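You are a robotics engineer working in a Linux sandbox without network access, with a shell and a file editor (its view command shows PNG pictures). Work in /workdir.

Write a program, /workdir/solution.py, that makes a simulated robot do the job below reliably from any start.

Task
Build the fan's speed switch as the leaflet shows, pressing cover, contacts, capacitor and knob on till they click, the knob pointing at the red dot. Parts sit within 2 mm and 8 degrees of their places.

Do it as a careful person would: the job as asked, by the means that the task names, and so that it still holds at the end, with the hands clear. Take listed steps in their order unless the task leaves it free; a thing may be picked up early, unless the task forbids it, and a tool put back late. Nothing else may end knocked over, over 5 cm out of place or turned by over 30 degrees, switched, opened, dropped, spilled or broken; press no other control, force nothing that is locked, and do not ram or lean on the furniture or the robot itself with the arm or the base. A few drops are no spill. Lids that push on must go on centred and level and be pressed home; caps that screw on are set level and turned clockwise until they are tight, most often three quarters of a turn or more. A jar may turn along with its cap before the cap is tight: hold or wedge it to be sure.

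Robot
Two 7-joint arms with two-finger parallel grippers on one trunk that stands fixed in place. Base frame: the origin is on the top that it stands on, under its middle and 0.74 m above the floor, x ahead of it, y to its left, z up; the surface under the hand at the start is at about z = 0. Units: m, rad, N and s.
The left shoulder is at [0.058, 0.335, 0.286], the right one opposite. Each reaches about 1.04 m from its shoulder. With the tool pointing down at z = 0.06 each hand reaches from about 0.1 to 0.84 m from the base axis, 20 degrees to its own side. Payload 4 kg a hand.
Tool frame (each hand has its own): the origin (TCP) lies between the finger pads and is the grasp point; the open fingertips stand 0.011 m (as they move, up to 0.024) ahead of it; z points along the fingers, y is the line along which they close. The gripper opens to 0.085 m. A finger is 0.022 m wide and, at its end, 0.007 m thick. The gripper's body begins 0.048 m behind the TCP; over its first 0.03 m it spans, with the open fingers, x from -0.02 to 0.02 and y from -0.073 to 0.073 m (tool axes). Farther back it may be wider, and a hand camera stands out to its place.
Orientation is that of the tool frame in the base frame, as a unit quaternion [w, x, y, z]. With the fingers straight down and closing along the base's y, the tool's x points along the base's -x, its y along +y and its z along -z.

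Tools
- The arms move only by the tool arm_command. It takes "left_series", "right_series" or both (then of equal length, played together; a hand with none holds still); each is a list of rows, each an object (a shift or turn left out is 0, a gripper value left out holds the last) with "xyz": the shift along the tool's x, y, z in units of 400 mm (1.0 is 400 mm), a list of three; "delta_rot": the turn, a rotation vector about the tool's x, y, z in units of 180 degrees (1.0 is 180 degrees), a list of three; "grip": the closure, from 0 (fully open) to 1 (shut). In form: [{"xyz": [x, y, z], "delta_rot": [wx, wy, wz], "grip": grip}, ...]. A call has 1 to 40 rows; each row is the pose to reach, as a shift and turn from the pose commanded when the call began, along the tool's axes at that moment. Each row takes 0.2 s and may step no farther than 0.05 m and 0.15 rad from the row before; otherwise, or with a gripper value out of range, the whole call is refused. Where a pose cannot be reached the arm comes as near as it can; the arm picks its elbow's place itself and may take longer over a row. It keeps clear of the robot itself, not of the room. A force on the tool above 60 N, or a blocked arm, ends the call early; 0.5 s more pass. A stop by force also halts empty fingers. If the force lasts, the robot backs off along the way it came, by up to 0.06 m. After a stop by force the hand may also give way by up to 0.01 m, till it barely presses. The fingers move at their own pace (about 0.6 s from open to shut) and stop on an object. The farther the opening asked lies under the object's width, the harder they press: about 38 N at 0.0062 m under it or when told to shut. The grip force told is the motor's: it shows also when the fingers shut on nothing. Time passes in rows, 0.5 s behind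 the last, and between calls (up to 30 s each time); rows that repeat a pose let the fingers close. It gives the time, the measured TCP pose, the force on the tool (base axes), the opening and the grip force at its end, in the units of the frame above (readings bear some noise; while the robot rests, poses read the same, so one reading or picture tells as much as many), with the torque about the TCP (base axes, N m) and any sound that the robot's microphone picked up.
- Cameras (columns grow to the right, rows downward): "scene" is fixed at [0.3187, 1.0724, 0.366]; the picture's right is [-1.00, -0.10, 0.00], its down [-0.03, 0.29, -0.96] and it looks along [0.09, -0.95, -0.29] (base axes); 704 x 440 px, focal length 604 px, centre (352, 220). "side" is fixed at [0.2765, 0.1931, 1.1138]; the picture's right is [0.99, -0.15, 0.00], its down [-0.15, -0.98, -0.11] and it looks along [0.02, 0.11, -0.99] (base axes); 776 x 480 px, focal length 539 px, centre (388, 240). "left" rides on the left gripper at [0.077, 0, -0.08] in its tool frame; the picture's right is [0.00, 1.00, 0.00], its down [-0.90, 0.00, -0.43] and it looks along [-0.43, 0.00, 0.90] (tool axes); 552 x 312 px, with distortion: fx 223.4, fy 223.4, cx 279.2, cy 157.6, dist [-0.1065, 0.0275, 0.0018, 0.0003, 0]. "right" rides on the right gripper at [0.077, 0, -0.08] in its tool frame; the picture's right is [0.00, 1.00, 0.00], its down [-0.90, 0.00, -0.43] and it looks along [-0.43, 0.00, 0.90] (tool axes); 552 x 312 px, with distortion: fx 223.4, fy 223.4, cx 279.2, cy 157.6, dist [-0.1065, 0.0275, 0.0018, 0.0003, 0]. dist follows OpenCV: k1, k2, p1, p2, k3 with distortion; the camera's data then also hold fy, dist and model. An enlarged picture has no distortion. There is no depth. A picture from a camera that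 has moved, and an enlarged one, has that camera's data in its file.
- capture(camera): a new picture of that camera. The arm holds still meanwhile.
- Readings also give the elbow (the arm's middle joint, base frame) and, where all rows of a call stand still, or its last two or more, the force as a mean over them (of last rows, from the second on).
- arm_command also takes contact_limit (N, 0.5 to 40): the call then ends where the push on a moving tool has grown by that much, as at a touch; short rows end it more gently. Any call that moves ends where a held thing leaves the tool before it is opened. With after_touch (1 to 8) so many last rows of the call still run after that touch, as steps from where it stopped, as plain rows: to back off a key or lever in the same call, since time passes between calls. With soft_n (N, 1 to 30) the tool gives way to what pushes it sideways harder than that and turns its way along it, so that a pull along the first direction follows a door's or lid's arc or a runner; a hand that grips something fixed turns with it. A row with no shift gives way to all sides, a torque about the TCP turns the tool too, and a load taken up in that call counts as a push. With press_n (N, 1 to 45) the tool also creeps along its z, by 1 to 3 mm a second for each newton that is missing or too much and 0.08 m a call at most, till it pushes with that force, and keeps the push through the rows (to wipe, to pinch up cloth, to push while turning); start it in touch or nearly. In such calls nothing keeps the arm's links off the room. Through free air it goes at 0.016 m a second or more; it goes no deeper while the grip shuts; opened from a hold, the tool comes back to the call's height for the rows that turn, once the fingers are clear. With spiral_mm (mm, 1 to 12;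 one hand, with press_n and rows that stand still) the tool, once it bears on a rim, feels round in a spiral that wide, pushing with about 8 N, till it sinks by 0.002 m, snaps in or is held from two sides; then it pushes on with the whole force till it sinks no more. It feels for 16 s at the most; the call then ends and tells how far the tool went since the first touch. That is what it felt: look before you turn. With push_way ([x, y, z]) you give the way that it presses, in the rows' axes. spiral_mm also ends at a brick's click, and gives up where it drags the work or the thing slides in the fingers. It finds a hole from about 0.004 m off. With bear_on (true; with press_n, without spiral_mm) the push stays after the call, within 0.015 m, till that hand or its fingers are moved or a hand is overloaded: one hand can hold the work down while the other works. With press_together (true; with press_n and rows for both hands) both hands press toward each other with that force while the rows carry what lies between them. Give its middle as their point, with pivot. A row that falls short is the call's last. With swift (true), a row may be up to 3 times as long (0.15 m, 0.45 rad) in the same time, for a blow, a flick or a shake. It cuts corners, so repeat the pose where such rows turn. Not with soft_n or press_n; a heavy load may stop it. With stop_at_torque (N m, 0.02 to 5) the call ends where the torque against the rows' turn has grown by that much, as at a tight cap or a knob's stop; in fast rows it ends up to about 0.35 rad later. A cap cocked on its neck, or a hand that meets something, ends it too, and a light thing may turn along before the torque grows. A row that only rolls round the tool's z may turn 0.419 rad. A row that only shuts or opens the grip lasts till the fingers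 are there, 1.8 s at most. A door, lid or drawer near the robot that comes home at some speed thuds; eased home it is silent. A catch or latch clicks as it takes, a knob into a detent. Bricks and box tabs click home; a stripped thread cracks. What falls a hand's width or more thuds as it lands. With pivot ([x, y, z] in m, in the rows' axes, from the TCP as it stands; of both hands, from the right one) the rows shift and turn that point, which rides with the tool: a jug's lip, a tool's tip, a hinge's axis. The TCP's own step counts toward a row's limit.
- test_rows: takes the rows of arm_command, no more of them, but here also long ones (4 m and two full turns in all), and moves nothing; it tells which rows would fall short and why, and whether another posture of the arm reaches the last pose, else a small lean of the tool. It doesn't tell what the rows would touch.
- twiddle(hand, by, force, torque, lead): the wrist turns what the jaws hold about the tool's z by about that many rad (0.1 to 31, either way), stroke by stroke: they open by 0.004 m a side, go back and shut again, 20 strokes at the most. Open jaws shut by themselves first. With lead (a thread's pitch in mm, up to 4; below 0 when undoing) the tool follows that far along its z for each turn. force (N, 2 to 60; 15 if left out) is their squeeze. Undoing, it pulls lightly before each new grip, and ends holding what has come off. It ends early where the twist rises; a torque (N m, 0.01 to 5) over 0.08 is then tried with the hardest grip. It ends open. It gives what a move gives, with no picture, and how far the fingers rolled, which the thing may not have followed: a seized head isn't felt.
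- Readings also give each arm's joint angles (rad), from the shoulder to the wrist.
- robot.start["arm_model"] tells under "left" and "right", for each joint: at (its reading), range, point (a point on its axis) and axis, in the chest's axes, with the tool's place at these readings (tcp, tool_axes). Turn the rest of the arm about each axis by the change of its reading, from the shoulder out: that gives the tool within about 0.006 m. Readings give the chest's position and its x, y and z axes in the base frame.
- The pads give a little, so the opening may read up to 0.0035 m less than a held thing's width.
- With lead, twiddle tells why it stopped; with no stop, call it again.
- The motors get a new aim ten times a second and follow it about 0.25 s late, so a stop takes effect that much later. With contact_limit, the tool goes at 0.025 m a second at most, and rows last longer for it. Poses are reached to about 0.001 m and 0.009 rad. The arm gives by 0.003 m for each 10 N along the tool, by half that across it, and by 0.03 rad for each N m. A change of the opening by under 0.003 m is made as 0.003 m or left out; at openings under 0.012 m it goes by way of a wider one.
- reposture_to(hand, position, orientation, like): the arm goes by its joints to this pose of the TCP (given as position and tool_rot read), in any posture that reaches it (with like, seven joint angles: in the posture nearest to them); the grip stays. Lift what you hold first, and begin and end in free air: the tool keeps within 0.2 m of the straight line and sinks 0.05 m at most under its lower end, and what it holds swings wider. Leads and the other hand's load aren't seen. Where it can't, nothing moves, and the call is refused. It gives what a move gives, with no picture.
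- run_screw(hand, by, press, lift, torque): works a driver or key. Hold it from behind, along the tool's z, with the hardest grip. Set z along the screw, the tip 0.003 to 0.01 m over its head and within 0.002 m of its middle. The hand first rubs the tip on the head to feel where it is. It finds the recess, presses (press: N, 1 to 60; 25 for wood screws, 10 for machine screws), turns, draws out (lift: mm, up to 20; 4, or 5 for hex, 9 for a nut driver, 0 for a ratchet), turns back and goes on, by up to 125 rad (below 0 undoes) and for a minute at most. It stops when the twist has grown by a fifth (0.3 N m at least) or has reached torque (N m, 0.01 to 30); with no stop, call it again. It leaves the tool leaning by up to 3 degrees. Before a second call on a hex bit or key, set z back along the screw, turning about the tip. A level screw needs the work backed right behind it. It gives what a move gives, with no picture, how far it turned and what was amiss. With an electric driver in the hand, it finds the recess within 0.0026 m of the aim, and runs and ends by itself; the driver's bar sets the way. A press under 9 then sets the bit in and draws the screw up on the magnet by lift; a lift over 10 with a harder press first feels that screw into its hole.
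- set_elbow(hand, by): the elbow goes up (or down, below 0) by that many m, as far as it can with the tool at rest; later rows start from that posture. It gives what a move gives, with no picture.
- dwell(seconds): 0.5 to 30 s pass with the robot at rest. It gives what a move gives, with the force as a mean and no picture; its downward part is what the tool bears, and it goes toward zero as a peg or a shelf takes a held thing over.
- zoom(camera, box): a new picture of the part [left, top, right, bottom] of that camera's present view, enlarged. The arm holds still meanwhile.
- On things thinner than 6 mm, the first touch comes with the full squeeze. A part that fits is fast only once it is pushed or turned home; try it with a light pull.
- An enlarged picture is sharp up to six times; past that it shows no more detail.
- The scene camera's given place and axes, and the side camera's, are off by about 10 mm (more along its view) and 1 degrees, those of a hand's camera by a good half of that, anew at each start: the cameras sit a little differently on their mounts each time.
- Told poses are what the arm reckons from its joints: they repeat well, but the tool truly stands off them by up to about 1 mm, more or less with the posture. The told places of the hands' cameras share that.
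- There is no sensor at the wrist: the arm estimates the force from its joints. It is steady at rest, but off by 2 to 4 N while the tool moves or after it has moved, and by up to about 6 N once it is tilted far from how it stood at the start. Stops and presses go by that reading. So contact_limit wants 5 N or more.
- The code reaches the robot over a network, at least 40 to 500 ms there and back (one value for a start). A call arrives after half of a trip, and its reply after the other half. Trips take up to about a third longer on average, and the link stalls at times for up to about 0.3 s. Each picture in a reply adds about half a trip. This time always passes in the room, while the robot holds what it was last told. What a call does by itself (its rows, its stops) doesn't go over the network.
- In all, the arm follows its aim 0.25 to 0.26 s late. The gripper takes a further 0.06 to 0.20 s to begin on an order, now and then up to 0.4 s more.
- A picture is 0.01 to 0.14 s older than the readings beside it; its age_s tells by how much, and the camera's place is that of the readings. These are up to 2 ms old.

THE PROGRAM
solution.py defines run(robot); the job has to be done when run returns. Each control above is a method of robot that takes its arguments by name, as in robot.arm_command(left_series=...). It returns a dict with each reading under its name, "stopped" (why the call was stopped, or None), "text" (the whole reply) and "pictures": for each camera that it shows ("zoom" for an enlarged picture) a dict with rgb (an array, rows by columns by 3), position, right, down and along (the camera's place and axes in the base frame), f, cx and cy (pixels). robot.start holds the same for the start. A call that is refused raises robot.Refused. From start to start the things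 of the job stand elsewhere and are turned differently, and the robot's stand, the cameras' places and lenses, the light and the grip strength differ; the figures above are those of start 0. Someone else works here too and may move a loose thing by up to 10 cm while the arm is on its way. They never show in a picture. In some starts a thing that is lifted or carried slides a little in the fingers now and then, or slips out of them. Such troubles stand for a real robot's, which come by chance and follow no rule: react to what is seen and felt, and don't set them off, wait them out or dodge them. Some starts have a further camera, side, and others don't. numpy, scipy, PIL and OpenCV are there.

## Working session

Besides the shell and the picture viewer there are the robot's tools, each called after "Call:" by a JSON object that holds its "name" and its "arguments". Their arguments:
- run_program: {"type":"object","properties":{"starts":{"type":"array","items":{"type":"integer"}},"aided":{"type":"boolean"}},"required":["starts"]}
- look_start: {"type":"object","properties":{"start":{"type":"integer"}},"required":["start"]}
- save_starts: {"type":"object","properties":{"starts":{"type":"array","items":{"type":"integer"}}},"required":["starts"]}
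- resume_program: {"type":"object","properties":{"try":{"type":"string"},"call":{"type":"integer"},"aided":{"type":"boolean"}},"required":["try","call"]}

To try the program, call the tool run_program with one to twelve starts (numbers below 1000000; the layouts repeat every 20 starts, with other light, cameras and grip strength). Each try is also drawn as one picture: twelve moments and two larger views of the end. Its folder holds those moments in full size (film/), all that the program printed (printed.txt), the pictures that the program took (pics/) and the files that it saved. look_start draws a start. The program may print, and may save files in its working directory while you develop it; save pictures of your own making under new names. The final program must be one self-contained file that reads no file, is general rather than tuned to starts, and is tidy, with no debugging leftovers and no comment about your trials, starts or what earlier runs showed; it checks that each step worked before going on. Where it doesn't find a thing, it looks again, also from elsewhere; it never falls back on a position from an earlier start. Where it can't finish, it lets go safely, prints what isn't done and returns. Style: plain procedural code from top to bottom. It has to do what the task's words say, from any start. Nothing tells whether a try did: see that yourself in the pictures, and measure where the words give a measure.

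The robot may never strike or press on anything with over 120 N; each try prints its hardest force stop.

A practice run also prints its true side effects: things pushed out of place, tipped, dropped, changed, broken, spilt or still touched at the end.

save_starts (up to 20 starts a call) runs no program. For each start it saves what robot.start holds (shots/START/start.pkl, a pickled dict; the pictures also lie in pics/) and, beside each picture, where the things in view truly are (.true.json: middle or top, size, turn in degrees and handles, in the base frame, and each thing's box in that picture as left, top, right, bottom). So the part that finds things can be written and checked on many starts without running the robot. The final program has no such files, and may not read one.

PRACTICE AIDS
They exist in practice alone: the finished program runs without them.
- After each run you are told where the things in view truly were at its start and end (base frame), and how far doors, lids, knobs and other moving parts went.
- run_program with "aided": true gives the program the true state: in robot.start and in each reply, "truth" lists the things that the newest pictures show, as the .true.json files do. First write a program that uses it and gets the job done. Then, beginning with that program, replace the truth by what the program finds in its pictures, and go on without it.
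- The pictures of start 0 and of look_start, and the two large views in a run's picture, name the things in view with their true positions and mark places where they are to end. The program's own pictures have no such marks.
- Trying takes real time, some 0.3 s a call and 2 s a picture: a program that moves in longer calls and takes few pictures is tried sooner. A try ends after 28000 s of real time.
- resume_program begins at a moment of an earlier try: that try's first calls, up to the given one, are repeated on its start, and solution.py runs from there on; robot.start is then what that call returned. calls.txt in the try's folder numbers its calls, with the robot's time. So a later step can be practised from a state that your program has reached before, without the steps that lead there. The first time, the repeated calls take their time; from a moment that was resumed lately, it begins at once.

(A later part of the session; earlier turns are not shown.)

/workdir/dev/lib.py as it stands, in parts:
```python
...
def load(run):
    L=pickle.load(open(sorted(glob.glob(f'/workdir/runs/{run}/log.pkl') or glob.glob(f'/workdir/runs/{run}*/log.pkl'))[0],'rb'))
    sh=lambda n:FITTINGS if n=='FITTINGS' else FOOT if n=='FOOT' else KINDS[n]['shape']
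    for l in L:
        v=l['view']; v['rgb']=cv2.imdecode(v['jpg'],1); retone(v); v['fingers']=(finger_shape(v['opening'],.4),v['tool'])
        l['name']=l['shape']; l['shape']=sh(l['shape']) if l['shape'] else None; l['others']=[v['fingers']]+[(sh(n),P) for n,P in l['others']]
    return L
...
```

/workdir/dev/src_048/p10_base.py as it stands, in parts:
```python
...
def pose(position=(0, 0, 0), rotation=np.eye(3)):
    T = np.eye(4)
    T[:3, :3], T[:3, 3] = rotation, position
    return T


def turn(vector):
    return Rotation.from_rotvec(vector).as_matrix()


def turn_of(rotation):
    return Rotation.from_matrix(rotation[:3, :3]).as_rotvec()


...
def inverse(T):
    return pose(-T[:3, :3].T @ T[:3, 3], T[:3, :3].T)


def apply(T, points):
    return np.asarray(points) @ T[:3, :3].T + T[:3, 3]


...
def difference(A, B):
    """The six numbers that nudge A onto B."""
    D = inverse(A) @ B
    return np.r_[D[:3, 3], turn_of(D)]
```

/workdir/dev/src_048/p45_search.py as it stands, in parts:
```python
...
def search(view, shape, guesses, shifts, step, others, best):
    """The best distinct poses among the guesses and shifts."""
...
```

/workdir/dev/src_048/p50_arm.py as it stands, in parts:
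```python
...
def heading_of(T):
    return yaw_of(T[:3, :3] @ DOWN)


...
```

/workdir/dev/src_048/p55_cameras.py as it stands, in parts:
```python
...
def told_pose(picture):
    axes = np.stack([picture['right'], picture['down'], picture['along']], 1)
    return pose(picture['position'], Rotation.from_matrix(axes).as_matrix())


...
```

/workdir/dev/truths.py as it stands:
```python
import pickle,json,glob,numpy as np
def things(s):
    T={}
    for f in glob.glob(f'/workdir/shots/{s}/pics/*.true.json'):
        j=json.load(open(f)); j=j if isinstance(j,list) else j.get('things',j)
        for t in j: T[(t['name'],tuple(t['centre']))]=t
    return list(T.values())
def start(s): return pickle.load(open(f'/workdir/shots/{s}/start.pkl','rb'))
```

Call:
{"name": "resume_program", "arguments": {"try": "runs/048_start565", "call": 68, "aided": true}}

```text
start 565: the program crashed; ended at 94 s after 1 calls; force stops 0; side effects: sw bar is still touched; picture: runs/050_start565/film.png
truly, at the start (base frame, m): weighted fan foot middle [0.393, 0.215, 0.025], turned -133.0 degrees; key spring middle [0.558, 0.462, 0.011], turned -135.0 degrees; red switch key middle [0.539, 0.356, 0.017], turned -135.0 degrees; key spring middle [0.527, 0.431, 0.011], turned -135.0 degrees; white switch key middle [0.602, 0.418, 0.017], turned -135.0 degrees; key spring middle [0.496, 0.4, 0.011], turned -135.0 degrees; yellow switch key middle [0.508, 0.325, 0.017], turned -135.0 degrees; key spring middle [0.464, 0.369, 0.011], turned -135.0 degrees; blue switch key middle [0.57, 0.387, 0.017], turned -135.0 degrees; latch bar middle [0.606, 0.321, 0.012], turned -135.0 degrees; contact block middle [0.229, 0.11, 0.016], turned -135.0 degrees; contact block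 middle [0.19, 0.07, 0.016], turned -135.0 degrees; contact block middle [0.151, 0.03, 0.016], turned -135.0 degrees; switch cover middle [0.284, -0.023, 0.014], turned -135.0 degrees; capacitor middle [0.261, 0.062, 0.019], turned -135.0 degrees; timer knob middle [0.199, -0.001, 0.013], turned -135.0 degrees
truly, at the end (base frame, m): weighted fan foot middle [0.393, 0.215, 0.025], turned -133.0 degrees; key spring middle [0.558, 0.462, 0.011], turned -135.0 degrees; red switch key middle [0.539, 0.356, 0.017], turned -135.0 degrees; key spring middle [0.527, 0.431, 0.011], turned -135.0 degrees; white switch key middle [0.602, 0.418, 0.017], turned -135.0 degrees; key spring middle [0.496, 0.4, 0.011], turned -135.0 degrees; yellow switch key middle [0.508, 0.325, 0.017], turned -135.0 degrees; key spring middle [0.464, 0.369, 0.011], turned -135.0 degrees; blue switch key middle [0.57, 0.387, 0.017], turned -135.0 degrees; latch bar middle [0.376, 0.229, 0.036], turned -134.0 degrees; contact block middle [0.229, 0.11, 0.016], turned -135.0 degrees; contact block middle [0.19, 0.07, 0.016], turned -135.0 degrees; contact block middle [0.151, 0.03, 0.016], turned -135.0 degrees; switch cover middle [0.284, -0.023, 0.014], turned -135.0 degrees; capacitor middle [0.261, 0.062, 0.019], turned -135.0 degrees; timer knob middle [0.199, -0.001, 0.013], turned -135.0 degrees
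['time: 94.0', 'left_position: [0.3779, 0.2306, 0.0585]', 'left_ft_force: [0.1, 0.0, 0.1]', 'left_moment: [-0.04, 0.07, 0.03]', 'left_opening: 0.0024', "stopped in row 7 (left hand): the force on the tool changed by as much as was asked; the commanded pose now lies on the row's line, as far along as the tool got"]
{'centre': [0.376, 0.229, 0.036], 'size': [0.104, 0.01, 0.016], 'yaw': -134.0, 'tilt': 1} [0.393, 0.215, 0.025] -133.0
Traceback (most recent call last):
  File "solution.py", line 2016, in run
    print('bar in foot',apply(inverse(F),b['centre'])*1e3,'tool in foot',apply(inverse(F),r['left_position'])*1e3)
                                                                                          ~^^^^^^^^^^^^^^^^^
KeyError: 'left_position'
```

```bash
cd /workdir; awk '/===== 0/,/===== 1/' runs/049_start565/trace.txt | grep -v "parts\|odd" | cut -c1-190 | head -24; grep -n "mount\|rms" runs/049_start565/trace.txt | cut -c1-200; ls runs/048_start565/pics | grep -v json | head -18 | tr '\n' ' '; cat runs/048_start565/pics/000_left.json; for n in 077 080 081 109 111 112 156 158 159; do cut -c1-140 runs/048_start565/pics/${n}_zoom.json; echo; done
```

```text
===== 0 latch bar t 59.8 call 45
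    send l go_over 7 gap 0.0850  to [564.9 334.5 170. ] err [-0.5  0.1 -0.6] F [0.0, 0.0, -1.1] op 0.0852 el [0.292 0.343 0.636] 0.01 q7 1.276  t 62.6
  mosaic#6 [564.9 364.5   3.5]
  choose pick_up left cost 1.0 gap 14 lean [0. 0.] rolls [0.81 1.12] 6.2s
    send l pick_up 9 gap 0.0144  to [585.2 327.5 134.9] err [-0.3 -0.2 -0.5] F [0.1, 0.1, 0.0] op 0.0149 el [0.322 0.3   0.614] 0.03 q7 0.368  t 75.8
    send l pick_up 9 gap 0.0144  to [605.7 320.4 100. ] err [-0.7 -0.5  0.2] F [1.0, -0.5, -1.1] op 0.0149 el [0.351 0.251 0.58 ] 0.07 q7 -0.501  t 78.2
   set_elbow 0.09999999999999998 [0.23, 0.778, 0.384, 1.436, -0.323, 0.993, -0.559] [0.35, 0.268, 0.5841] None 79.3
  locate#7 sight_part latch bar q 0.65 d [-0.3 -0.1 -0.  -0.   0.  -5. ] 0.1s
    send l pick_up 17  {'contact_limit': 10} to [605.9 320.7  33.8] err [0.  0.1 0.1] F [1.1, -0.4, -0.2] op 0.0149 el [0.379 0.266 0.553] 0.06 q7 -0.529  t 83.6
  locate#8 sight_part latch bar q 0.67 d [-0.2  0.2  0.   0.  -0.1  2.6] 0.1s
    send l pick_up 2 gap 0.0000  to [605.9 320.7  33.8] err [0.1 0.  0.3] F [1.2, -0.3, 0.3] op 0.0024 el [0.379 0.266 0.553] 0.06 q7 -0.529  t 85.2
    send l hover 8   to [549.  297.6 105.5] err [-0.6  0.2 -0.2] F [0.9, 0.3, -0.6] op 0.0024 el [0.31  0.256 0.616] 0.06 q7 -0.611  t 87.4
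    send l hover 7   to [378.4 228.2 105.5] err [ 0.2 -0.5 -0.5] F [1.1, 0.5, -0.7] op 0.0024 el [0.198 0.237 0.672] 0.05 q7 -0.855  t 89.4
  locate#9 sight_foot FITTINGS q 0.71 d [-0.1 -0.2 -0.1  0.  -0.1  0.2] 0.1s
    send l hover 12  {'contact_limit': 10} to [378.3 228.4  63.3] err [ 0.2 -0.4 -0.7] F [0.1, -0.2, -0.7] op 0.0024 el [0.238 0.228 0.653] 0.04 q7 -0.759  t 92.6
  locate#10 hold_in q 0.72
  hold [ 0.1 -0.3  0. ] [ 9.7 -0.4 -2.6] TRUE [-0.4 -0.4 -0.8] 0
  locate#11 sight_foot FITTINGS q 0.67 d [-0.2 -0.3 -0.4 -0.1 -0.2 -0.1] 0.1s
    send l set_in 7  {'contact_limit': 10} to [378.2 228.7  53.4] err [ 0.1 -0.6  0.6] F [0.0, 0.1, 1.9] op 0.0024 el [0.245 0.228 0.65 ] 0.04 q7 -0.742  t 95.1
  out [ 0.3  0.5  0.1 -1.9  2.8  0.6] True False
  out [ 0.3  0.5  0.1 -1.9  2.8  0.6] True False
    send l let_go 2 gap 0.0084  to [378.2 228.7  53.4] err [ 0.  -0.5 -0.5] F [0.0, -0.1, 0.4] op 0.0079 el [0.246 0.227 0.649] 0.04 q7 -0.74  t 96.1
    send l lift_clear 6   to [378.2 228.7 100. ] err [ 0.2 -0.7 -0.4] F [-0.1, -0.3, -1.6] op 0.0079 el [0.202 0.239 0.671] 0.04 q7 -0.824  t 97.9
    send l go_over 9 gap 0.0850  to [378.3 214.8 100. ] err [ 0.5 -0.5 -0.2] F [0.2, -0.1, -0.3] op 0.0848 el [0.21  0.258 0.672] 0.02 q7 -0.291  t 101.4
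33:  rms 0.35 [-0.6  0.9  1.6  4.8 -3.5 -0.6  1.9  0.   5. ]
34:  mount left 4 True foot [393.7 213.9   0. ] -133.37
000_left.png 000_right.png 000_scene.png 000_side.png 026_left.png 027_zoom.png 030_left.png 031_zoom.png 035_zoom.png 039_zoom.png 044_zoom.png 049_zoom.png 054_left.png 058_zoom.png 059_zoom.png 060_zoom.png 061_zoom.png 062_zoom.png {"position": [0.2947, 0.5517, 0.4044], "right": [0.0002, 1.0, 0.0003], "down": [0.9029, -0.0002, 0.4299], "along": [0.4299, 0.0002, -0.9029], "f": 223.4, "cx": 279.2, "cy": 157.6, "fy": 223.4, "dist": [-0.1065, 0.0275, 0.0018, 0.0003, 0], "model": "radial", "age_s": 0.096}{"position": [0.432, 0.284, 0.1843], "right": [0.7241, -0.6897, -0.0038], "down": [-0.62, -0.6534, 0.4344], "along": [-0.3022, -0.3122, -0.9

{"position": [0.4317, 0.2842, 0.1429], "right": [0.7242, -0.6896, -0.005], "down": [-0.6218, -0.6561, 0.4279], "along": [-0.2983, -0.3067, -

{"position": [0.4326, 0.2832, 0.1427], "right": [0.7237, -0.6901, -0.0052], "down": [-0.6221, -0.6557, 0.4279], "along": [-0.2988, -0.3065, 

{"position": [0.431, 0.2852, 0.1856], "right": [0.7264, -0.6874, -0.0038], "down": [-0.619, -0.6565, 0.4312], "along": [-0.2988, -0.3108, -0

{"position": [0.4327, 0.2836, 0.1433], "right": [0.7264, -0.6872, -0.0046], "down": [-0.6188, -0.6569, 0.4309], "along": [-0.2991, -0.3102, 

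{"position": [0.4327, 0.2835, 0.1434], "right": [0.7264, -0.6873, -0.0043], "down": [-0.6189, -0.6568, 0.4308], "along": [-0.299, -0.3103, -

{"position": [0.4313, 0.2849, 0.1859], "right": [0.7269, -0.6867, -0.0037], "down": [-0.6162, -0.6546, 0.4379], "along": [-0.3031, -0.316, -

{"position": [0.4314, 0.2838, 0.143], "right": [0.7209, -0.693, 0.0026], "down": [-0.626, -0.6495, 0.4316], "along": [-0.2975, -0.3127, -0.9

{"position": [0.4313, 0.2838, 0.143], "right": [0.7209, -0.693, 0.0024], "down": [-0.6259, -0.6495, 0.4317], "along": [-0.2977, -0.3127, -0.
```

```bash
cd /workdir; cat > /tmp/t3.py <<'EOF'
exec(open('/workdir/dev/lib.py').read())
import json,os
D=[]
for d in sorted(glob.glob('runs/04[15689]_*')):
    fs=sorted(glob.glob(d+'/pics/*_zoom.json')); J={int(os.path.basename(f)[:3]):json.load(open(f)) for f in fs}
    for n in J:
        if n+1 in J:
            e=difference(told_pose(J[n]),told_pose(J[n+1])); D.append((np.linalg.norm(e[:3])*1e3,np.linalg.norm(e[3:])*1e3,d[5:],n))
a=np.array([x[:2] for x in D]); print(len(a),np.percentile(a[:,0],[50,90,95,99,99.9]),np.percentile(a[:,1],[50,90,95,99,99.9]))
for x in sorted(D)[::-1][:25]: print('%.2f mm %.1f mrad %s %d'%x)
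# reading of the last move against the first picture after it
D=[]
for d in sorted(glob.glob('runs/04[569]_*')):
    L=pickle.load(open(d+'/log.pkl','rb')); st=pickle.load(open(d+'/state0.pkl','rb'))
    fs=sorted(glob.glob(d+'/pics/*_zoom.json')); J=[json.load(open(f)) for f in fs]
    key={(round(j['f'],1),round(j['cx']-.5,1),round(j['cy']-.5,1)):[] for j in J}
    for j in J: key[round(j['f'],1),round(j['cx']-.5,1),round(j['cy']-.5,1)].append(j)
    M=pose((0.077, 0, -0.0802), turn((0, -0.4448, 0)) @ turn((0, 0, np.pi / 2)))
    E=[]
    for i,l in enumerate(L):
        v=l['view']; c=key.get((round(v['f'],1),round(float(v['centre'][0]),1),round(float(v['centre'][1]),1)))
        if not c: continue
        j=min(c,key=lambda j:np.linalg.norm(j['position']-v['camera'][:3,3]))
        E.append((i,l['tag'],inverse(v['tool'])@told_pose(j)))
    M0=np.median([e[2] for e in E],0)
    for i,tag,T in E:
        D.append((np.linalg.norm((T-M0)[:3,3])*1e3,d[5:],i,tag))
a=np.array([x[0] for x in D]); print(len(a),np.percentile(a,[50,75,90,95,99,99.9]))
for x in sorted(D)[::-1][:25]: print('%.2f mm %s %d %s'%x)
EOF
python /tmp/t3.py
```

```text
2010 [0.1   0.224 0.245 0.316 0.8  ] [0.176 0.442 0.541 0.883 7.386]
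1.36 mm 0.7 mrad 048_start565 80
1.24 mm 1.4 mrad 045_start550 397
0.80 mm 8.6 mrad 046_start553 223
0.77 mm 6.4 mrad 041_start534 40
0.67 mm 7.4 mrad 041_start537 48
0.44 mm 0.8 mrad 048_start565 58
0.42 mm 0.6 mrad 045_start541 419
0.41 mm 7.8 mrad 045_start547 395
0.37 mm 1.2 mrad 041_start525 392
0.37 mm 0.9 mrad 045_start545 381
0.36 mm 0.4 mrad 046_start574 92
0.36 mm 0.6 mrad 049_start579 265
0.36 mm 0.9 mrad 041_start529 349
0.33 mm 1.0 mrad 041_start537 55
0.33 mm 0.6 mrad 045_start554 110
0.33 mm 1.3 mrad 046_start549 381
0.33 mm 0.5 mrad 046_start555 225
0.33 mm 0.7 mrad 049_start577 408
0.33 mm 0.6 mrad 045_start557 356
0.33 mm 0.5 mrad 049_start565 381
0.32 mm 0.4 mrad 046_start574 418
0.32 mm 0.5 mrad 049_start579 121
0.32 mm 0.5 mrad 041_start521 413
0.32 mm 0.5 mrad 041_start534 248
0.32 mm 0.5 mrad 041_start539 228
4016 [0.492 0.712 0.945 1.062 1.276 1.463]
16.89 mm 045_start557 32 sight_held
1.58 mm 045_start554 101 sight_part
1.49 mm 046_start553 5 calibrate
1.47 mm 045_start541 114 sight_part
1.46 mm 045_start548 0 search_foot
1.46 mm 049_start565 5 calibrate
1.45 mm 046_start555 114 sight_part
1.44 mm 045_start544 36 sight_part
1.43 mm 046_start552 117 sight_foot
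1.42 mm 045_start548 2 calibrate
1.41 mm 049_start568 5 calibrate
1.41 mm 045_start554 91 sits_right
1.41 mm 045_start554 90 sits_right
1.39 mm 045_start554 99 sits_right
1.39 mm 045_start554 98 sits_right
1.39 mm 045_start540 5 calibrate
1.37 mm 045_start540 12 sight_foot
1.37 mm 045_start554 2 calibrate
1.36 mm 045_start554 3 calibrate
1.35 mm 049_start565 116 sight_foot
1.34 mm 045_start559 0 search_foot
1.34 mm 045_start554 5 calibrate
1.34 mm 045_start554 111 sight_foot
1.34 mm 045_start548 114 sight_foot
1.33 mm 046_start561 72 search_foot
```

```bash
cd /workdir; cat > /tmp/t4.py <<'EOF'
exec(open('/workdir/dev/lib.py').read())
import json,os
for d in sys.argv[1:]:
    L=pickle.load(open(d+'/log.pkl','rb'))
    J=[json.load(open(f)) for f in sorted(glob.glob(d+'/pics/*_zoom.json'))]
    key={}
    for j in J: key.setdefault((round(j['f'],1),round(j['cx']-.5,1),round(j['cy']-.5,1)),[]).append(j)
    E=[]
    for i,l in enumerate(L):
        v=l['view']; c=key.get((round(v['f'],1),round(float(v['centre'][0]),1),round(float(v['centre'][1]),1)))
        if not c: continue
        j=min(c,key=lambda j:np.linalg.norm(j['position']-v['camera'][:3,3]))
        E.append((i,l['tag'],v['tool'],told_pose(j)))
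    j0=json.load(open(d+'/pics/000_left.json'))
    M=np.mean([inverse(e[2])@e[3] for e in E],0); M=pose(M[:3,3],Rotation.from_matrix(M[:3,:3]).as_matrix())
    for i,tag,T,C in E[:34]:
        T2=C@inverse(M)
        print(i,'%-12s'%tag,np.round(T[:3,3]*1e3).astype(int),'h %4.0f'%np.degrees(heading_of(T)),'dpos',np.round((T2-T)[:3,3]*1e3,1),'drot',np.round(turn_of(T2@inverse(T))*1e3,1))
EOF
python /tmp/t4.py runs/049_start565
```

```text
0 search_foot  [411 240 169] h  -78 dpos [-0.  -0.9  0.1] drot [-0.   0.8  0.4]
1 search_foot  [395 247 170] h  -73 dpos [ 0.2 -1.   0.1] drot [ 1.1  1.2 -0.8]
2 calibrate    [395 215 140] h  -73 dpos [-0.2 -1.1 -0. ] drot [ 2.1  1.4 -1.4]
3 calibrate    [395 215 140] h -156 dpos [-0.2 -0.3  0.1] drot [-1.  -0.4 -1.2]
4 calibrate    [396 215 140] h  118 dpos [ 0.4 -0.1 -0.2] drot [-0.2  0.9  1. ]
5 calibrate    [394 216 140] h   35 dpos [ 0.9 -1.  -0.2] drot [-0.3  1.4  0.1]
7 sight_part   [606 321 100] h -135 dpos [ 0.  -0.5 -0.1] drot [ 1.9 -0.2  0.8]
8 sight_part   [606 321  34] h -135 dpos [-0.1 -0.5 -0. ] drot [ 1.2 -0.7  0.1]
9 sight_foot   [379 228 105] h -133 dpos [-0.1 -0.3 -0.2] drot [0.4 1.  0.2]
10 sight_held   [378 228  63] h -133 dpos [-0.1 -0.6  0.1] drot [0.7 0.2 0.1]
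11 sight_foot   [378 228  63] h -133 dpos [ 0.2 -0.5  0.2] drot [ 0.7  0.  -0. ]
12 sight_foot   [379 198 100] h  136 dpos [0.4 0.2 0.1] drot [-0.4  0.   1.9]
13 sits_right   [379 198 100] h  136 dpos [0.4 0.1 0.1] drot [-0.5  0.1  2.5]
14 sits_right   [379 198 100] h  136 dpos [0.4 0.1 0.1] drot [-0.5  0.1  2.5]
15 sight_part   [464 369 100] h  180 dpos [-0.1 -0.3  0.3] drot [ 0.2 -0.5 -0.6]
16 sight_part   [465 368  32] h -178 dpos [ 0.1 -0.1 -0.2] drot [ 0.4  1.  -0.2]
17 sight_foot   [388 273 102] h -134 dpos [ 0.1 -0.2  0.1] drot [ 0.8 -0.6 -0.2]
18 sight_held   [388 273  82] h -134 dpos [-0.2 -0.3  0. ] drot [ 0.4 -1.1 -0.7]
19 sight_foot   [388 273  82] h -134 dpos [-0.2 -0.3 -0.1] drot [ 0.7 -0.7 -0.7]
20 sits_right   [389 273 100] h -133 dpos [-0.2 -0.3  0. ] drot [ 0.3  1.1 -0.7]
21 sits_right   [389 273 100] h -133 dpos [-0.2 -0.3  0. ] drot [ 0.3  1.1 -0.7]
22 sight_part   [496 400 100] h -180 dpos [-0.2 -0.2  0.2] drot [-1.  -1.1 -0.8]
23 sight_part   [496 400  32] h -176 dpos [ 0.3 -0.3  0.2] drot [-0.7 -0.3  1.2]
24 sight_foot   [370 254 102] h -133 dpos [-0.3 -0.4 -0.1] drot [ 0.5 -0.5  1.6]
25 sight_held   [369 254  82] h -133 dpos [-0.  -0.8  0.4] drot [0.9 0.6 0.6]
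26 sight_foot   [369 254  82] h -133 dpos [ 0.1 -0.9  0.5] drot [0.9 0.4 0.3]
27 sits_right   [370 255 100] h -133 dpos [-0.  -0.6  0.1] drot [ 1.2  0.4 -0.1]
28 sits_right   [370 255 100] h -133 dpos [-0.  -0.6  0.1] drot [ 1.2  0.4 -0.1]
29 sight_part   [528 429 100] h -180 dpos [-0.1  0.3  0.4] drot [-0.5  1.  -0.6]
30 sight_part   [528 431  32] h -179 dpos [ 0.  -0.5 -0. ] drot [ 0.2  0.9 -0.3]
31 sight_foot   [351 236 102] h -133 dpos [-0.1 -0.7  0. ] drot [ 1.9  0.9 -1.2]
32 sight_held   [352 236  82] h -133 dpos [-0.3 -0.6 -0.2] drot [-0.7 -0.2 -1.3]
33 sight_foot   [352 236  82] h -133 dpos [-0.2 -0.6  0. ] drot [-0.8 -0.5 -1.6]
34 sits_right   [352 236 100] h -133 dpos [-0.2 -0.6  0.3] drot [0.7 1.5 2.2]
```

```bash
cd /workdir; grep -h "send . press_home" runs/04[569]_*/trace.txt runs/03[349]_*/trace.txt | python -c "
import sys,re,collections,numpy as np
C=collections.defaultdict(list)
for l in sys.stdin:
    m=re.search(r\"press_n': (\d+)\",l); k=m[1] if m else '55' if re.search(r'press_home 4 ',l) else 'touch' if 'contact_limit' in l else None
    if k: C[k].append((float(re.search(r'F \[.*?, .*?, (.*?)\]',l)[1]),'heard' in l,'above' in l or 'N on' in l))
for k,v in C.items():
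    a=np.array(v); print(k,len(v),'F',np.percentile(a[:,0],[0,50,90,100]),'snaps',a[:,1].sum())
"; grep -h "send" runs/0[34]*/trace.txt | grep -i "stopped" | grep -v "changed by as much" | cut -c1-330 | head -8; for s in 568 579; do echo $s; awk '{print $1,$2,$4}' runs/048_start$s/calls.txt | tail -128 | awk '{printf "%s:%.1f%s ", $1, $2-p, substr($3,1,1); p=$2}'; echo; done
```

```text
55 128 F [-3.3  -0.3   0.83  2.9 ] snaps 0.0
touch 356 F [-2.3  1.4  2.8  5.1] snaps 2.0
16 354 F [11.8 16.5 17.6 19.7] snaps 95.0
26 259 F [19.3 27.1 28.6 31.4] snaps 222.0
36 37 F [ 0.3  37.7  39.28 40.6 ] snaps 37.0
    send l lift_clear 6   to [363.7 240.7 100. ] err [  0.3  -0.8 -16.5] F [0.9, -0.4, 0.7] op 0.0449 el [0.214 0.255 0.67 ] 0.03 q7 -0.878 ['stopped in row 4 (left hand): the held thing left the tool; the commanded pose is now the measured one'] t 302.1
    send l set_in 5  {'press_n': 12, 'spiral_mm': 2.5} to [361.2 224.5  76.7] err [  0.5  -0.3 -24.9] F [-1.9, -0.1, -0.9] op 0.0128 el [0.243 0.25  0.656] 0.00 q7 -1.251 ['the left tool went since the first touch: [0.0, 0.0, -0.0251]', 'stopped in row 5 (left hand): it sank and bears again, or is held from two sides; the comman
    send l set_in 5  {'press_n': 12, 'spiral_mm': 2.5} to [344.3 209.2  76.4] err [-0.2 -0.4 -6.5] F [-2.6, -0.4, 0.2] op 0.0124 el [0.228 0.261 0.665] 0.01 q7 -1.171 ['the left tool went since the first touch: [-0.0002, -0.0006, -0.0065]', 'stopped in row 5 (left hand): it sank and bears again, or is held from two sides; the co
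    send r set_in 5  {'press_n': 12, 'spiral_mm': 2.5} to [146.  141.4  77. ] err [ -0.2  -2.5 -24.4] F [3.3, 1.7, 0.4] op 0.0125 el [ 0.089 -0.073  0.618] 0.02 q7 0.225 ['the right tool went since the first touch: [-0.0002, -0.0026, -0.0003]', 'stopped in row 5 (right hand): it sank and bears again, or is held from two sides; t
    send r set_in 5  {'press_n': 12, 'spiral_mm': 2.5} to [138.2  92.6  76. ] err [ -0.   -2.2 -24.6] F [3.6, 1.9, 0.4] op 0.0125 el [ 0.087 -0.082  0.625] 0.02 q7 0.175 ['the right tool went since the first touch: [-0.0002, -0.0023, -0.0002]', 'stopped in row 5 (right hand): it sank and bears again, or is held from two sides; t
    send l lift_clear 6   to [152.4 133.  100. ] err [  0.2   0.5 -15.7] F [1.2, 1.6, -0.8] op 0.0449 el [0.135 0.216 0.684] 0.03 q7 0.22 ['stopped in row 4 (left hand): the held thing left the tool; the commanded pose is now the measured one'] t 521.1
    send l set_in 5  {'press_n': 12, 'spiral_mm': 2.5} to [202.6 132.7  63.7] err [-1.1  0.2 -5.9] F [1.2, -0.2, 0.9] op 0.0119 el [0.154 0.193 0.672] 0.00 q7 -0.651 ['the left tool went since the first touch: [-0.0011, 0.0004, -0.0056]', 'heard: snap', 'stopped in row 5 (left hand): it sank and bears again, or is held from two 
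    send l set_in 5  {'press_n': 12, 'spiral_mm': 2.5} to [197.5 107.4  62.7] err [-1.  -0.6 -3.3] F [0.7, 0.6, 1.4] op 0.0119 el [0.141 0.178 0.67 ] 0.01 q7 -0.782 ['the left tool went since the first touch: [-0.0008, -0.0001, 0.0002]', 'stopped in row 5 (left hand): it sank and bears again, or is held from two sides; the comma
568
231:320.4a 232:2.2a 233:2.1a 234:0.1z 235:2.9a 236:0.1z 237:0.2z 238:2.3a 239:7.2a 240:1.2a 241:1.8a 242:0.0z 243:0.4t 244:1.6a 245:0.1z 246:3.1a 247:1.6a 248:1.6a 249:0.2t 250:2.6a 251:0.1z 252:3.9a 253:0.1z 254:1.5a 255:2.2a 256:2.2a 257:0.1z 258:2.9a 259:0.0z 260:0.3z 261:2.5a 262:1.6a 263:1.8a 264:0.0z 265:0.4t 266:1.0a 267:0.1z 268:3.1a 269:1.6a 270:1.5a 271:1.8a 272:0.2t 273:2.0a 274:0.1z 275:3.9a 276:0.1z 277:1.4a 278:2.8a 279:0.0z 280:3.0a 281:0.0z 282:0.3z 283:2.5a 284:1.6a 285:1.8a 286:0.0z 287:0.4t 288:1.6a 289:0.1z 290:3.1a 291:1.6a 292:1.6a 293:1.6a 294:0.2t 295:2.2a 296:2.2a 297:0.1z 298:3.7a 299:0.1z 300:1.5a 301:2.2a 302:2.0a 303:0.1z 304:2.9a 305:0.1z 306:0.3z 307:2.5a 308:1.2a 309:1.6a 310:0.1z 311:0.4t 312:1.0a 313:0.1z 314:2.5a 315:1.6a 316:1.6a 317:1.1a 318:1.4a 319:0.6t 320:2.8a 321:2.2a 322:0.0z 323:4.2a 324:0.1z 325:1.5a 326:3.2a 327:0.1z 328:2.7a 329:0.1z 330:0.3z 331:3.0a 332:1.2a 333:1.8a 334:0.0z 335:0.3z 336:0.2z 337:0.5t 338:1.4a 339:0.1z 340:3.4a 341:1.6a 342:1.6a 343:1.6a 344:1.7a 345:0.6t 346:1.2a 347:0.0z 348:0.2z 349:0.3z 350:0.3z 351:0.3z 352:0.3z 353:0.4z 354:0.3z 355:0.3z 356:0.2z 357:0.3z 358:1.7a 
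579
259:370.1s 260:0.1z 261:3.0a 262:0.1z 263:0.3z 264:2.7a 265:17.2a 266:1.6a 267:1.8a 268:0.2z 269:0.3t 270:1.1a 271:0.1z 272:3.2a 273:1.6a 274:1.6a 275:1.8a 276:0.3t 277:2.4a 278:0.1z 279:4.0a 280:0.1z 281:1.4a 282:3.0a 283:0.1z 284:3.0a 285:0.1z 286:0.3z 287:2.4a 288:1.2a 289:1.8a 290:0.1z 291:0.5t 292:1.0a 293:0.1z 294:3.3a 295:1.6a 296:1.7a 297:2.9a 298:2.8a 299:3.6r 300:0.1t 301:3.0a 302:2.8a 303:2.6a 304:0.2z 305:4.0a 306:0.1z 307:1.6a 308:2.2a 309:2.0a 310:0.1z 311:3.0a 312:0.1z 313:0.3z 314:2.6a 315:1.6a 316:1.9a 317:0.1z 318:0.4t 319:1.0a 320:0.1z 321:3.3a 322:1.6a 323:1.6a 324:0.2t 325:3.1a 326:1.8s 327:0.1z 328:3.8a 329:0.1z 330:1.6a 331:2.2a 332:2.0a 333:0.1z 334:3.0a 335:0.1z 336:0.3z 337:2.3a 338:1.3a 339:1.6a 340:0.1z 341:0.4t 342:1.6a 343:0.2z 344:2.6a 345:1.6a 346:1.6a 347:1.1a 348:1.4a 349:0.7t 350:2.8a 351:0.1z 352:4.2a 353:0.1z 354:1.6a 355:3.2a 356:0.1z 357:2.8a 358:0.1z 359:0.3z 360:3.0a 361:1.3a 362:1.8a 363:0.1z 364:0.3z 365:0.2z 366:0.5t 367:1.4a 368:0.2z 369:3.4a 370:1.6a 371:1.6a 372:1.8a 373:0.3t 374:1.5a 375:0.1z 376:0.3z 377:0.4z 378:0.3z 379:0.4z 380:0.3z 381:0.5z 382:0.3z 383:0.4z 384:0.3z 385:0.4z 386:1.7a 
```

```bash
cd /workdir; cat > /tmp/t5.py <<'EOF'
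exec(open('/workdir/dev/lib.py').read())
import json,os
R=[]
for d in sorted(glob.glob('runs/04[569]_*')+glob.glob('runs/03[349]_*')):
    if not glob.glob(d+'/pics/*_zoom.json') or not os.path.exists(d+'/log.pkl'): continue
    L=pickle.load(open(d+'/log.pkl','rb'))
    key={}
    for f in sorted(glob.glob(d+'/pics/*_zoom.json')):
        j=json.load(open(f)); key.setdefault((round(j['f'],1),round(j['cx']-.5,1),round(j['cy']-.5,1)),[]).append(j)
    E={}
    for i,l in enumerate(L):
        v=l['view']; c=key.get((round(v['f'],1),round(float(v['centre'][0]),1),round(float(v['centre'][1]),1)))
        if c:
            j=min(c,key=lambda j:np.linalg.norm(j['position']-v['camera'][:3,3])); E[i]=(l['tag'],j['position']-apply(v['tool'],(0.077,0,-0.08)))
    for i in E:
        if E[i][0]=='sight_held' and i-1 in E and i+1 in E and E[i-1][0]==E[i+1][0]=='sight_foot':
            R.append((np.linalg.norm((E[i][1]-E[i-1][1])[:2])*1e3,np.linalg.norm((E[i+1][1]-E[i][1])[:2])*1e3,d[5:],i))
a=np.array([r[:2] for r in R]); print(len(a),np.percentile(a,[50,90,99],axis=0).T)
for r in sorted(R)[::-1][:12]: print('%.2f %.2f %s %d'%r)
EOF
python /tmp/t5.py; grep -c "spiral_mm" runs/04[569]_*/trace.txt runs/03[349]_*/trace.txt | awk -F: '{s+=$2} END {print s, NR}'; for f in runs/04[569]_*/trace.txt runs/03[349]_*/trace.txt; do awk '/=====/{k=$3} /spiral_mm/{print k}' $f; done | sort | uniq -c
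```

```text
915 [[0.322 0.632 0.985]
 [0.1   0.141 0.224]]
15.35 15.22 033_start474 33
15.22 15.42 045_start557 32
13.34 13.75 033_start459 30
11.99 12.40 033_start474 23
1.34 0.00 039_start483 39
1.09 0.00 045_start542 86
1.08 0.14 039_start480 83
1.05 0.10 039_start480 60
1.00 0.10 034_start463 86
0.98 0.10 045_start544 96
0.98 0.00 039_start497 10
0.95 0.00 045_start544 18
188 62
      6 blue
    122 contact
      1 knob
      4 latch
      4 red
     39 spring
      7 white
      5 yellow
```

```bash
cd /workdir && cp dev/solution_048.py solution.py && cat src/p*.py | diff - solution.py && wc -l solution.py && python -c "import ast;ast.parse(open('solution.py').read())" && awk 'length>120' solution.py | wc -l && ls
```

```text
2006 solution.py
0
dev
pics
runs
shots
solution.py
src
start0
```

```bash
cd /workdir && grep -n "def press_home" -A75 solution.py
```

```text
1870:def press_home(step):
1871-    """Presses on the part's top with the fingertips, harder and harder, till it snaps in. False if no part is there."""
1872-    options = []
1873-    for heading in FRONT_AND_BACK if step['thumbs'] else FRONT_AND_BACK + SIDES:
1874-        for pitch in PITCHES if heading in FRONT_AND_BACK else (0,):
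1875-            T = now['foot'] @ thumbs_on(step, heading, pitch)
1876-            options += ways_to([T], 60 * abs(pitch) + effort(now['hand'], now['aim'][now['hand']], T),
1877-                               thumbs=thumbs_on(step, heading, pitch))
1878-    option = choose(options, 'press the %s home' % step['kind'])
1879-    hand = option['hand']
1880-    travel(hand, now['foot'] @ option['thumbs'], step['thumbs'] * MM)
1881-    if not sight_foot(hand, step, 4 * MM):
1882-        find_foot(hand)
1883-        raise Trouble('the foot is not where it was')
1884-    if not feel_down(hand, raised(now['foot'] @ option['thumbs'], -8 * MM), 7, 3.5 * MM):
1885-        return False
1886-    for force in (16, 26, 36, 45):
1887-        if not now['snapped']:
1888-            press(hand, force, -give(hand))
1889-    if not now['snapped']:
1890-        send(hand, [shifted(now['aim'][hand], -give(hand) * (55 - load(hand)))] * 4, touching=True)
1891-    lift_clear(hand)
1892-    if not now['snapped']:
1893-        raise Trouble('the %s does not snap in' % step['kind'])
1894-    return True
1895-
1896-
1897-def aim_knob(step):
1898-    """Turns the knob, while it is still loose on its shaft, till it is seen to point at the red dot."""
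1899-    for _ in range(3):
1900-        hand = now['hand']
1901-        sight_foot(hand, step, 4 * MM)
1902-        seat = now['foot'] @ seat_of(step)
1903-        view = look_at(hand, corners_of('knob', seat), 8 * MM)
1904-        T, quality = locate(view, KINDS['knob']['shape'], [raised(seat, z * MM) for z in range(step['guided'])],
1905-                            np.zeros((1, 3)), 0.5 * MM, (0.3 * MM, 0.3 * MM, 1 * MM, 0.001, 0.001, 0.001),
1906-                            [view['fingers']])
1907-        if quality < 0.42 or abs(pointer_turn(view, T)) < 0.045 or now['snapped']:
1908-            return
1909-        pick_up(dict(kind='knob', pose=pointed(view, 'knob', T)), step, [])
1910-        hand, hold = now['hand'], now['held']['hold']
1911-        goal = upright(*(now['aim'][hand] @ hold)[:3, 3], yaw_of(seat)) @ inverse(hold)
1912-        slide(hand, goal, touching=True, stop_at_torque=0.3)
1913-        let_go(hand, step['release'] * MM)
1914-
1915-
1916-# ---------------------------------------------------------------- the job
1917-
1918-def clear_hand():
1919-    """Lifts the working hand, and puts back what it still holds. What it has lost is looked for under it."""
1920-    hand = now['hand']
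1921-    for action in (lift_clear, put_back):
1922-        if now['held'] and not holds(hand):
1923-            now['lost'][now['held']['kind']].append(tool_pose(hand)[:3, 3])
1924-            now.update(held=None, fallen=True)
1925-        if now['held'] or action is lift_clear:
1926-            action(hand)
1927-
1928-
1929-def make_fast(step):
1930-    """Checks the part that was set in, and presses it home if it is to snap. False if it isn't in its place."""
1931-    if 'thumbs' not in step:
1932-        return is_in_place(step, 0)
1933-    if step['kind'] == 'knob':
1934-        aim_knob(step)
1935-    return now['snapped'] or (is_in_place(step, step['guided']) and press_home(step))
1936-
1937-
1938-def do_step(step):
1939-    """Fetches the step's part, sets it in and presses it home; where something goes wrong, looks and tries anew."""
1940-    kind, tried = step['kind'], []
1941-    now.update(snapped=False, fallen=False)
1942-    for attempt in range(10):
1943-        now['fallen'] |= attempt > 1
1944-        try:
1945-            clear_hand()
```

```bash
cd /workdir && ls runs | tail -5 && ls runs/$(ls runs | grep 048 | head -1) | head -30
```

```text
049_start565
049_start568
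049_start577
049_start579
050_start565
calls.txt
film
film.png
pics
printed.txt
solution.py
```

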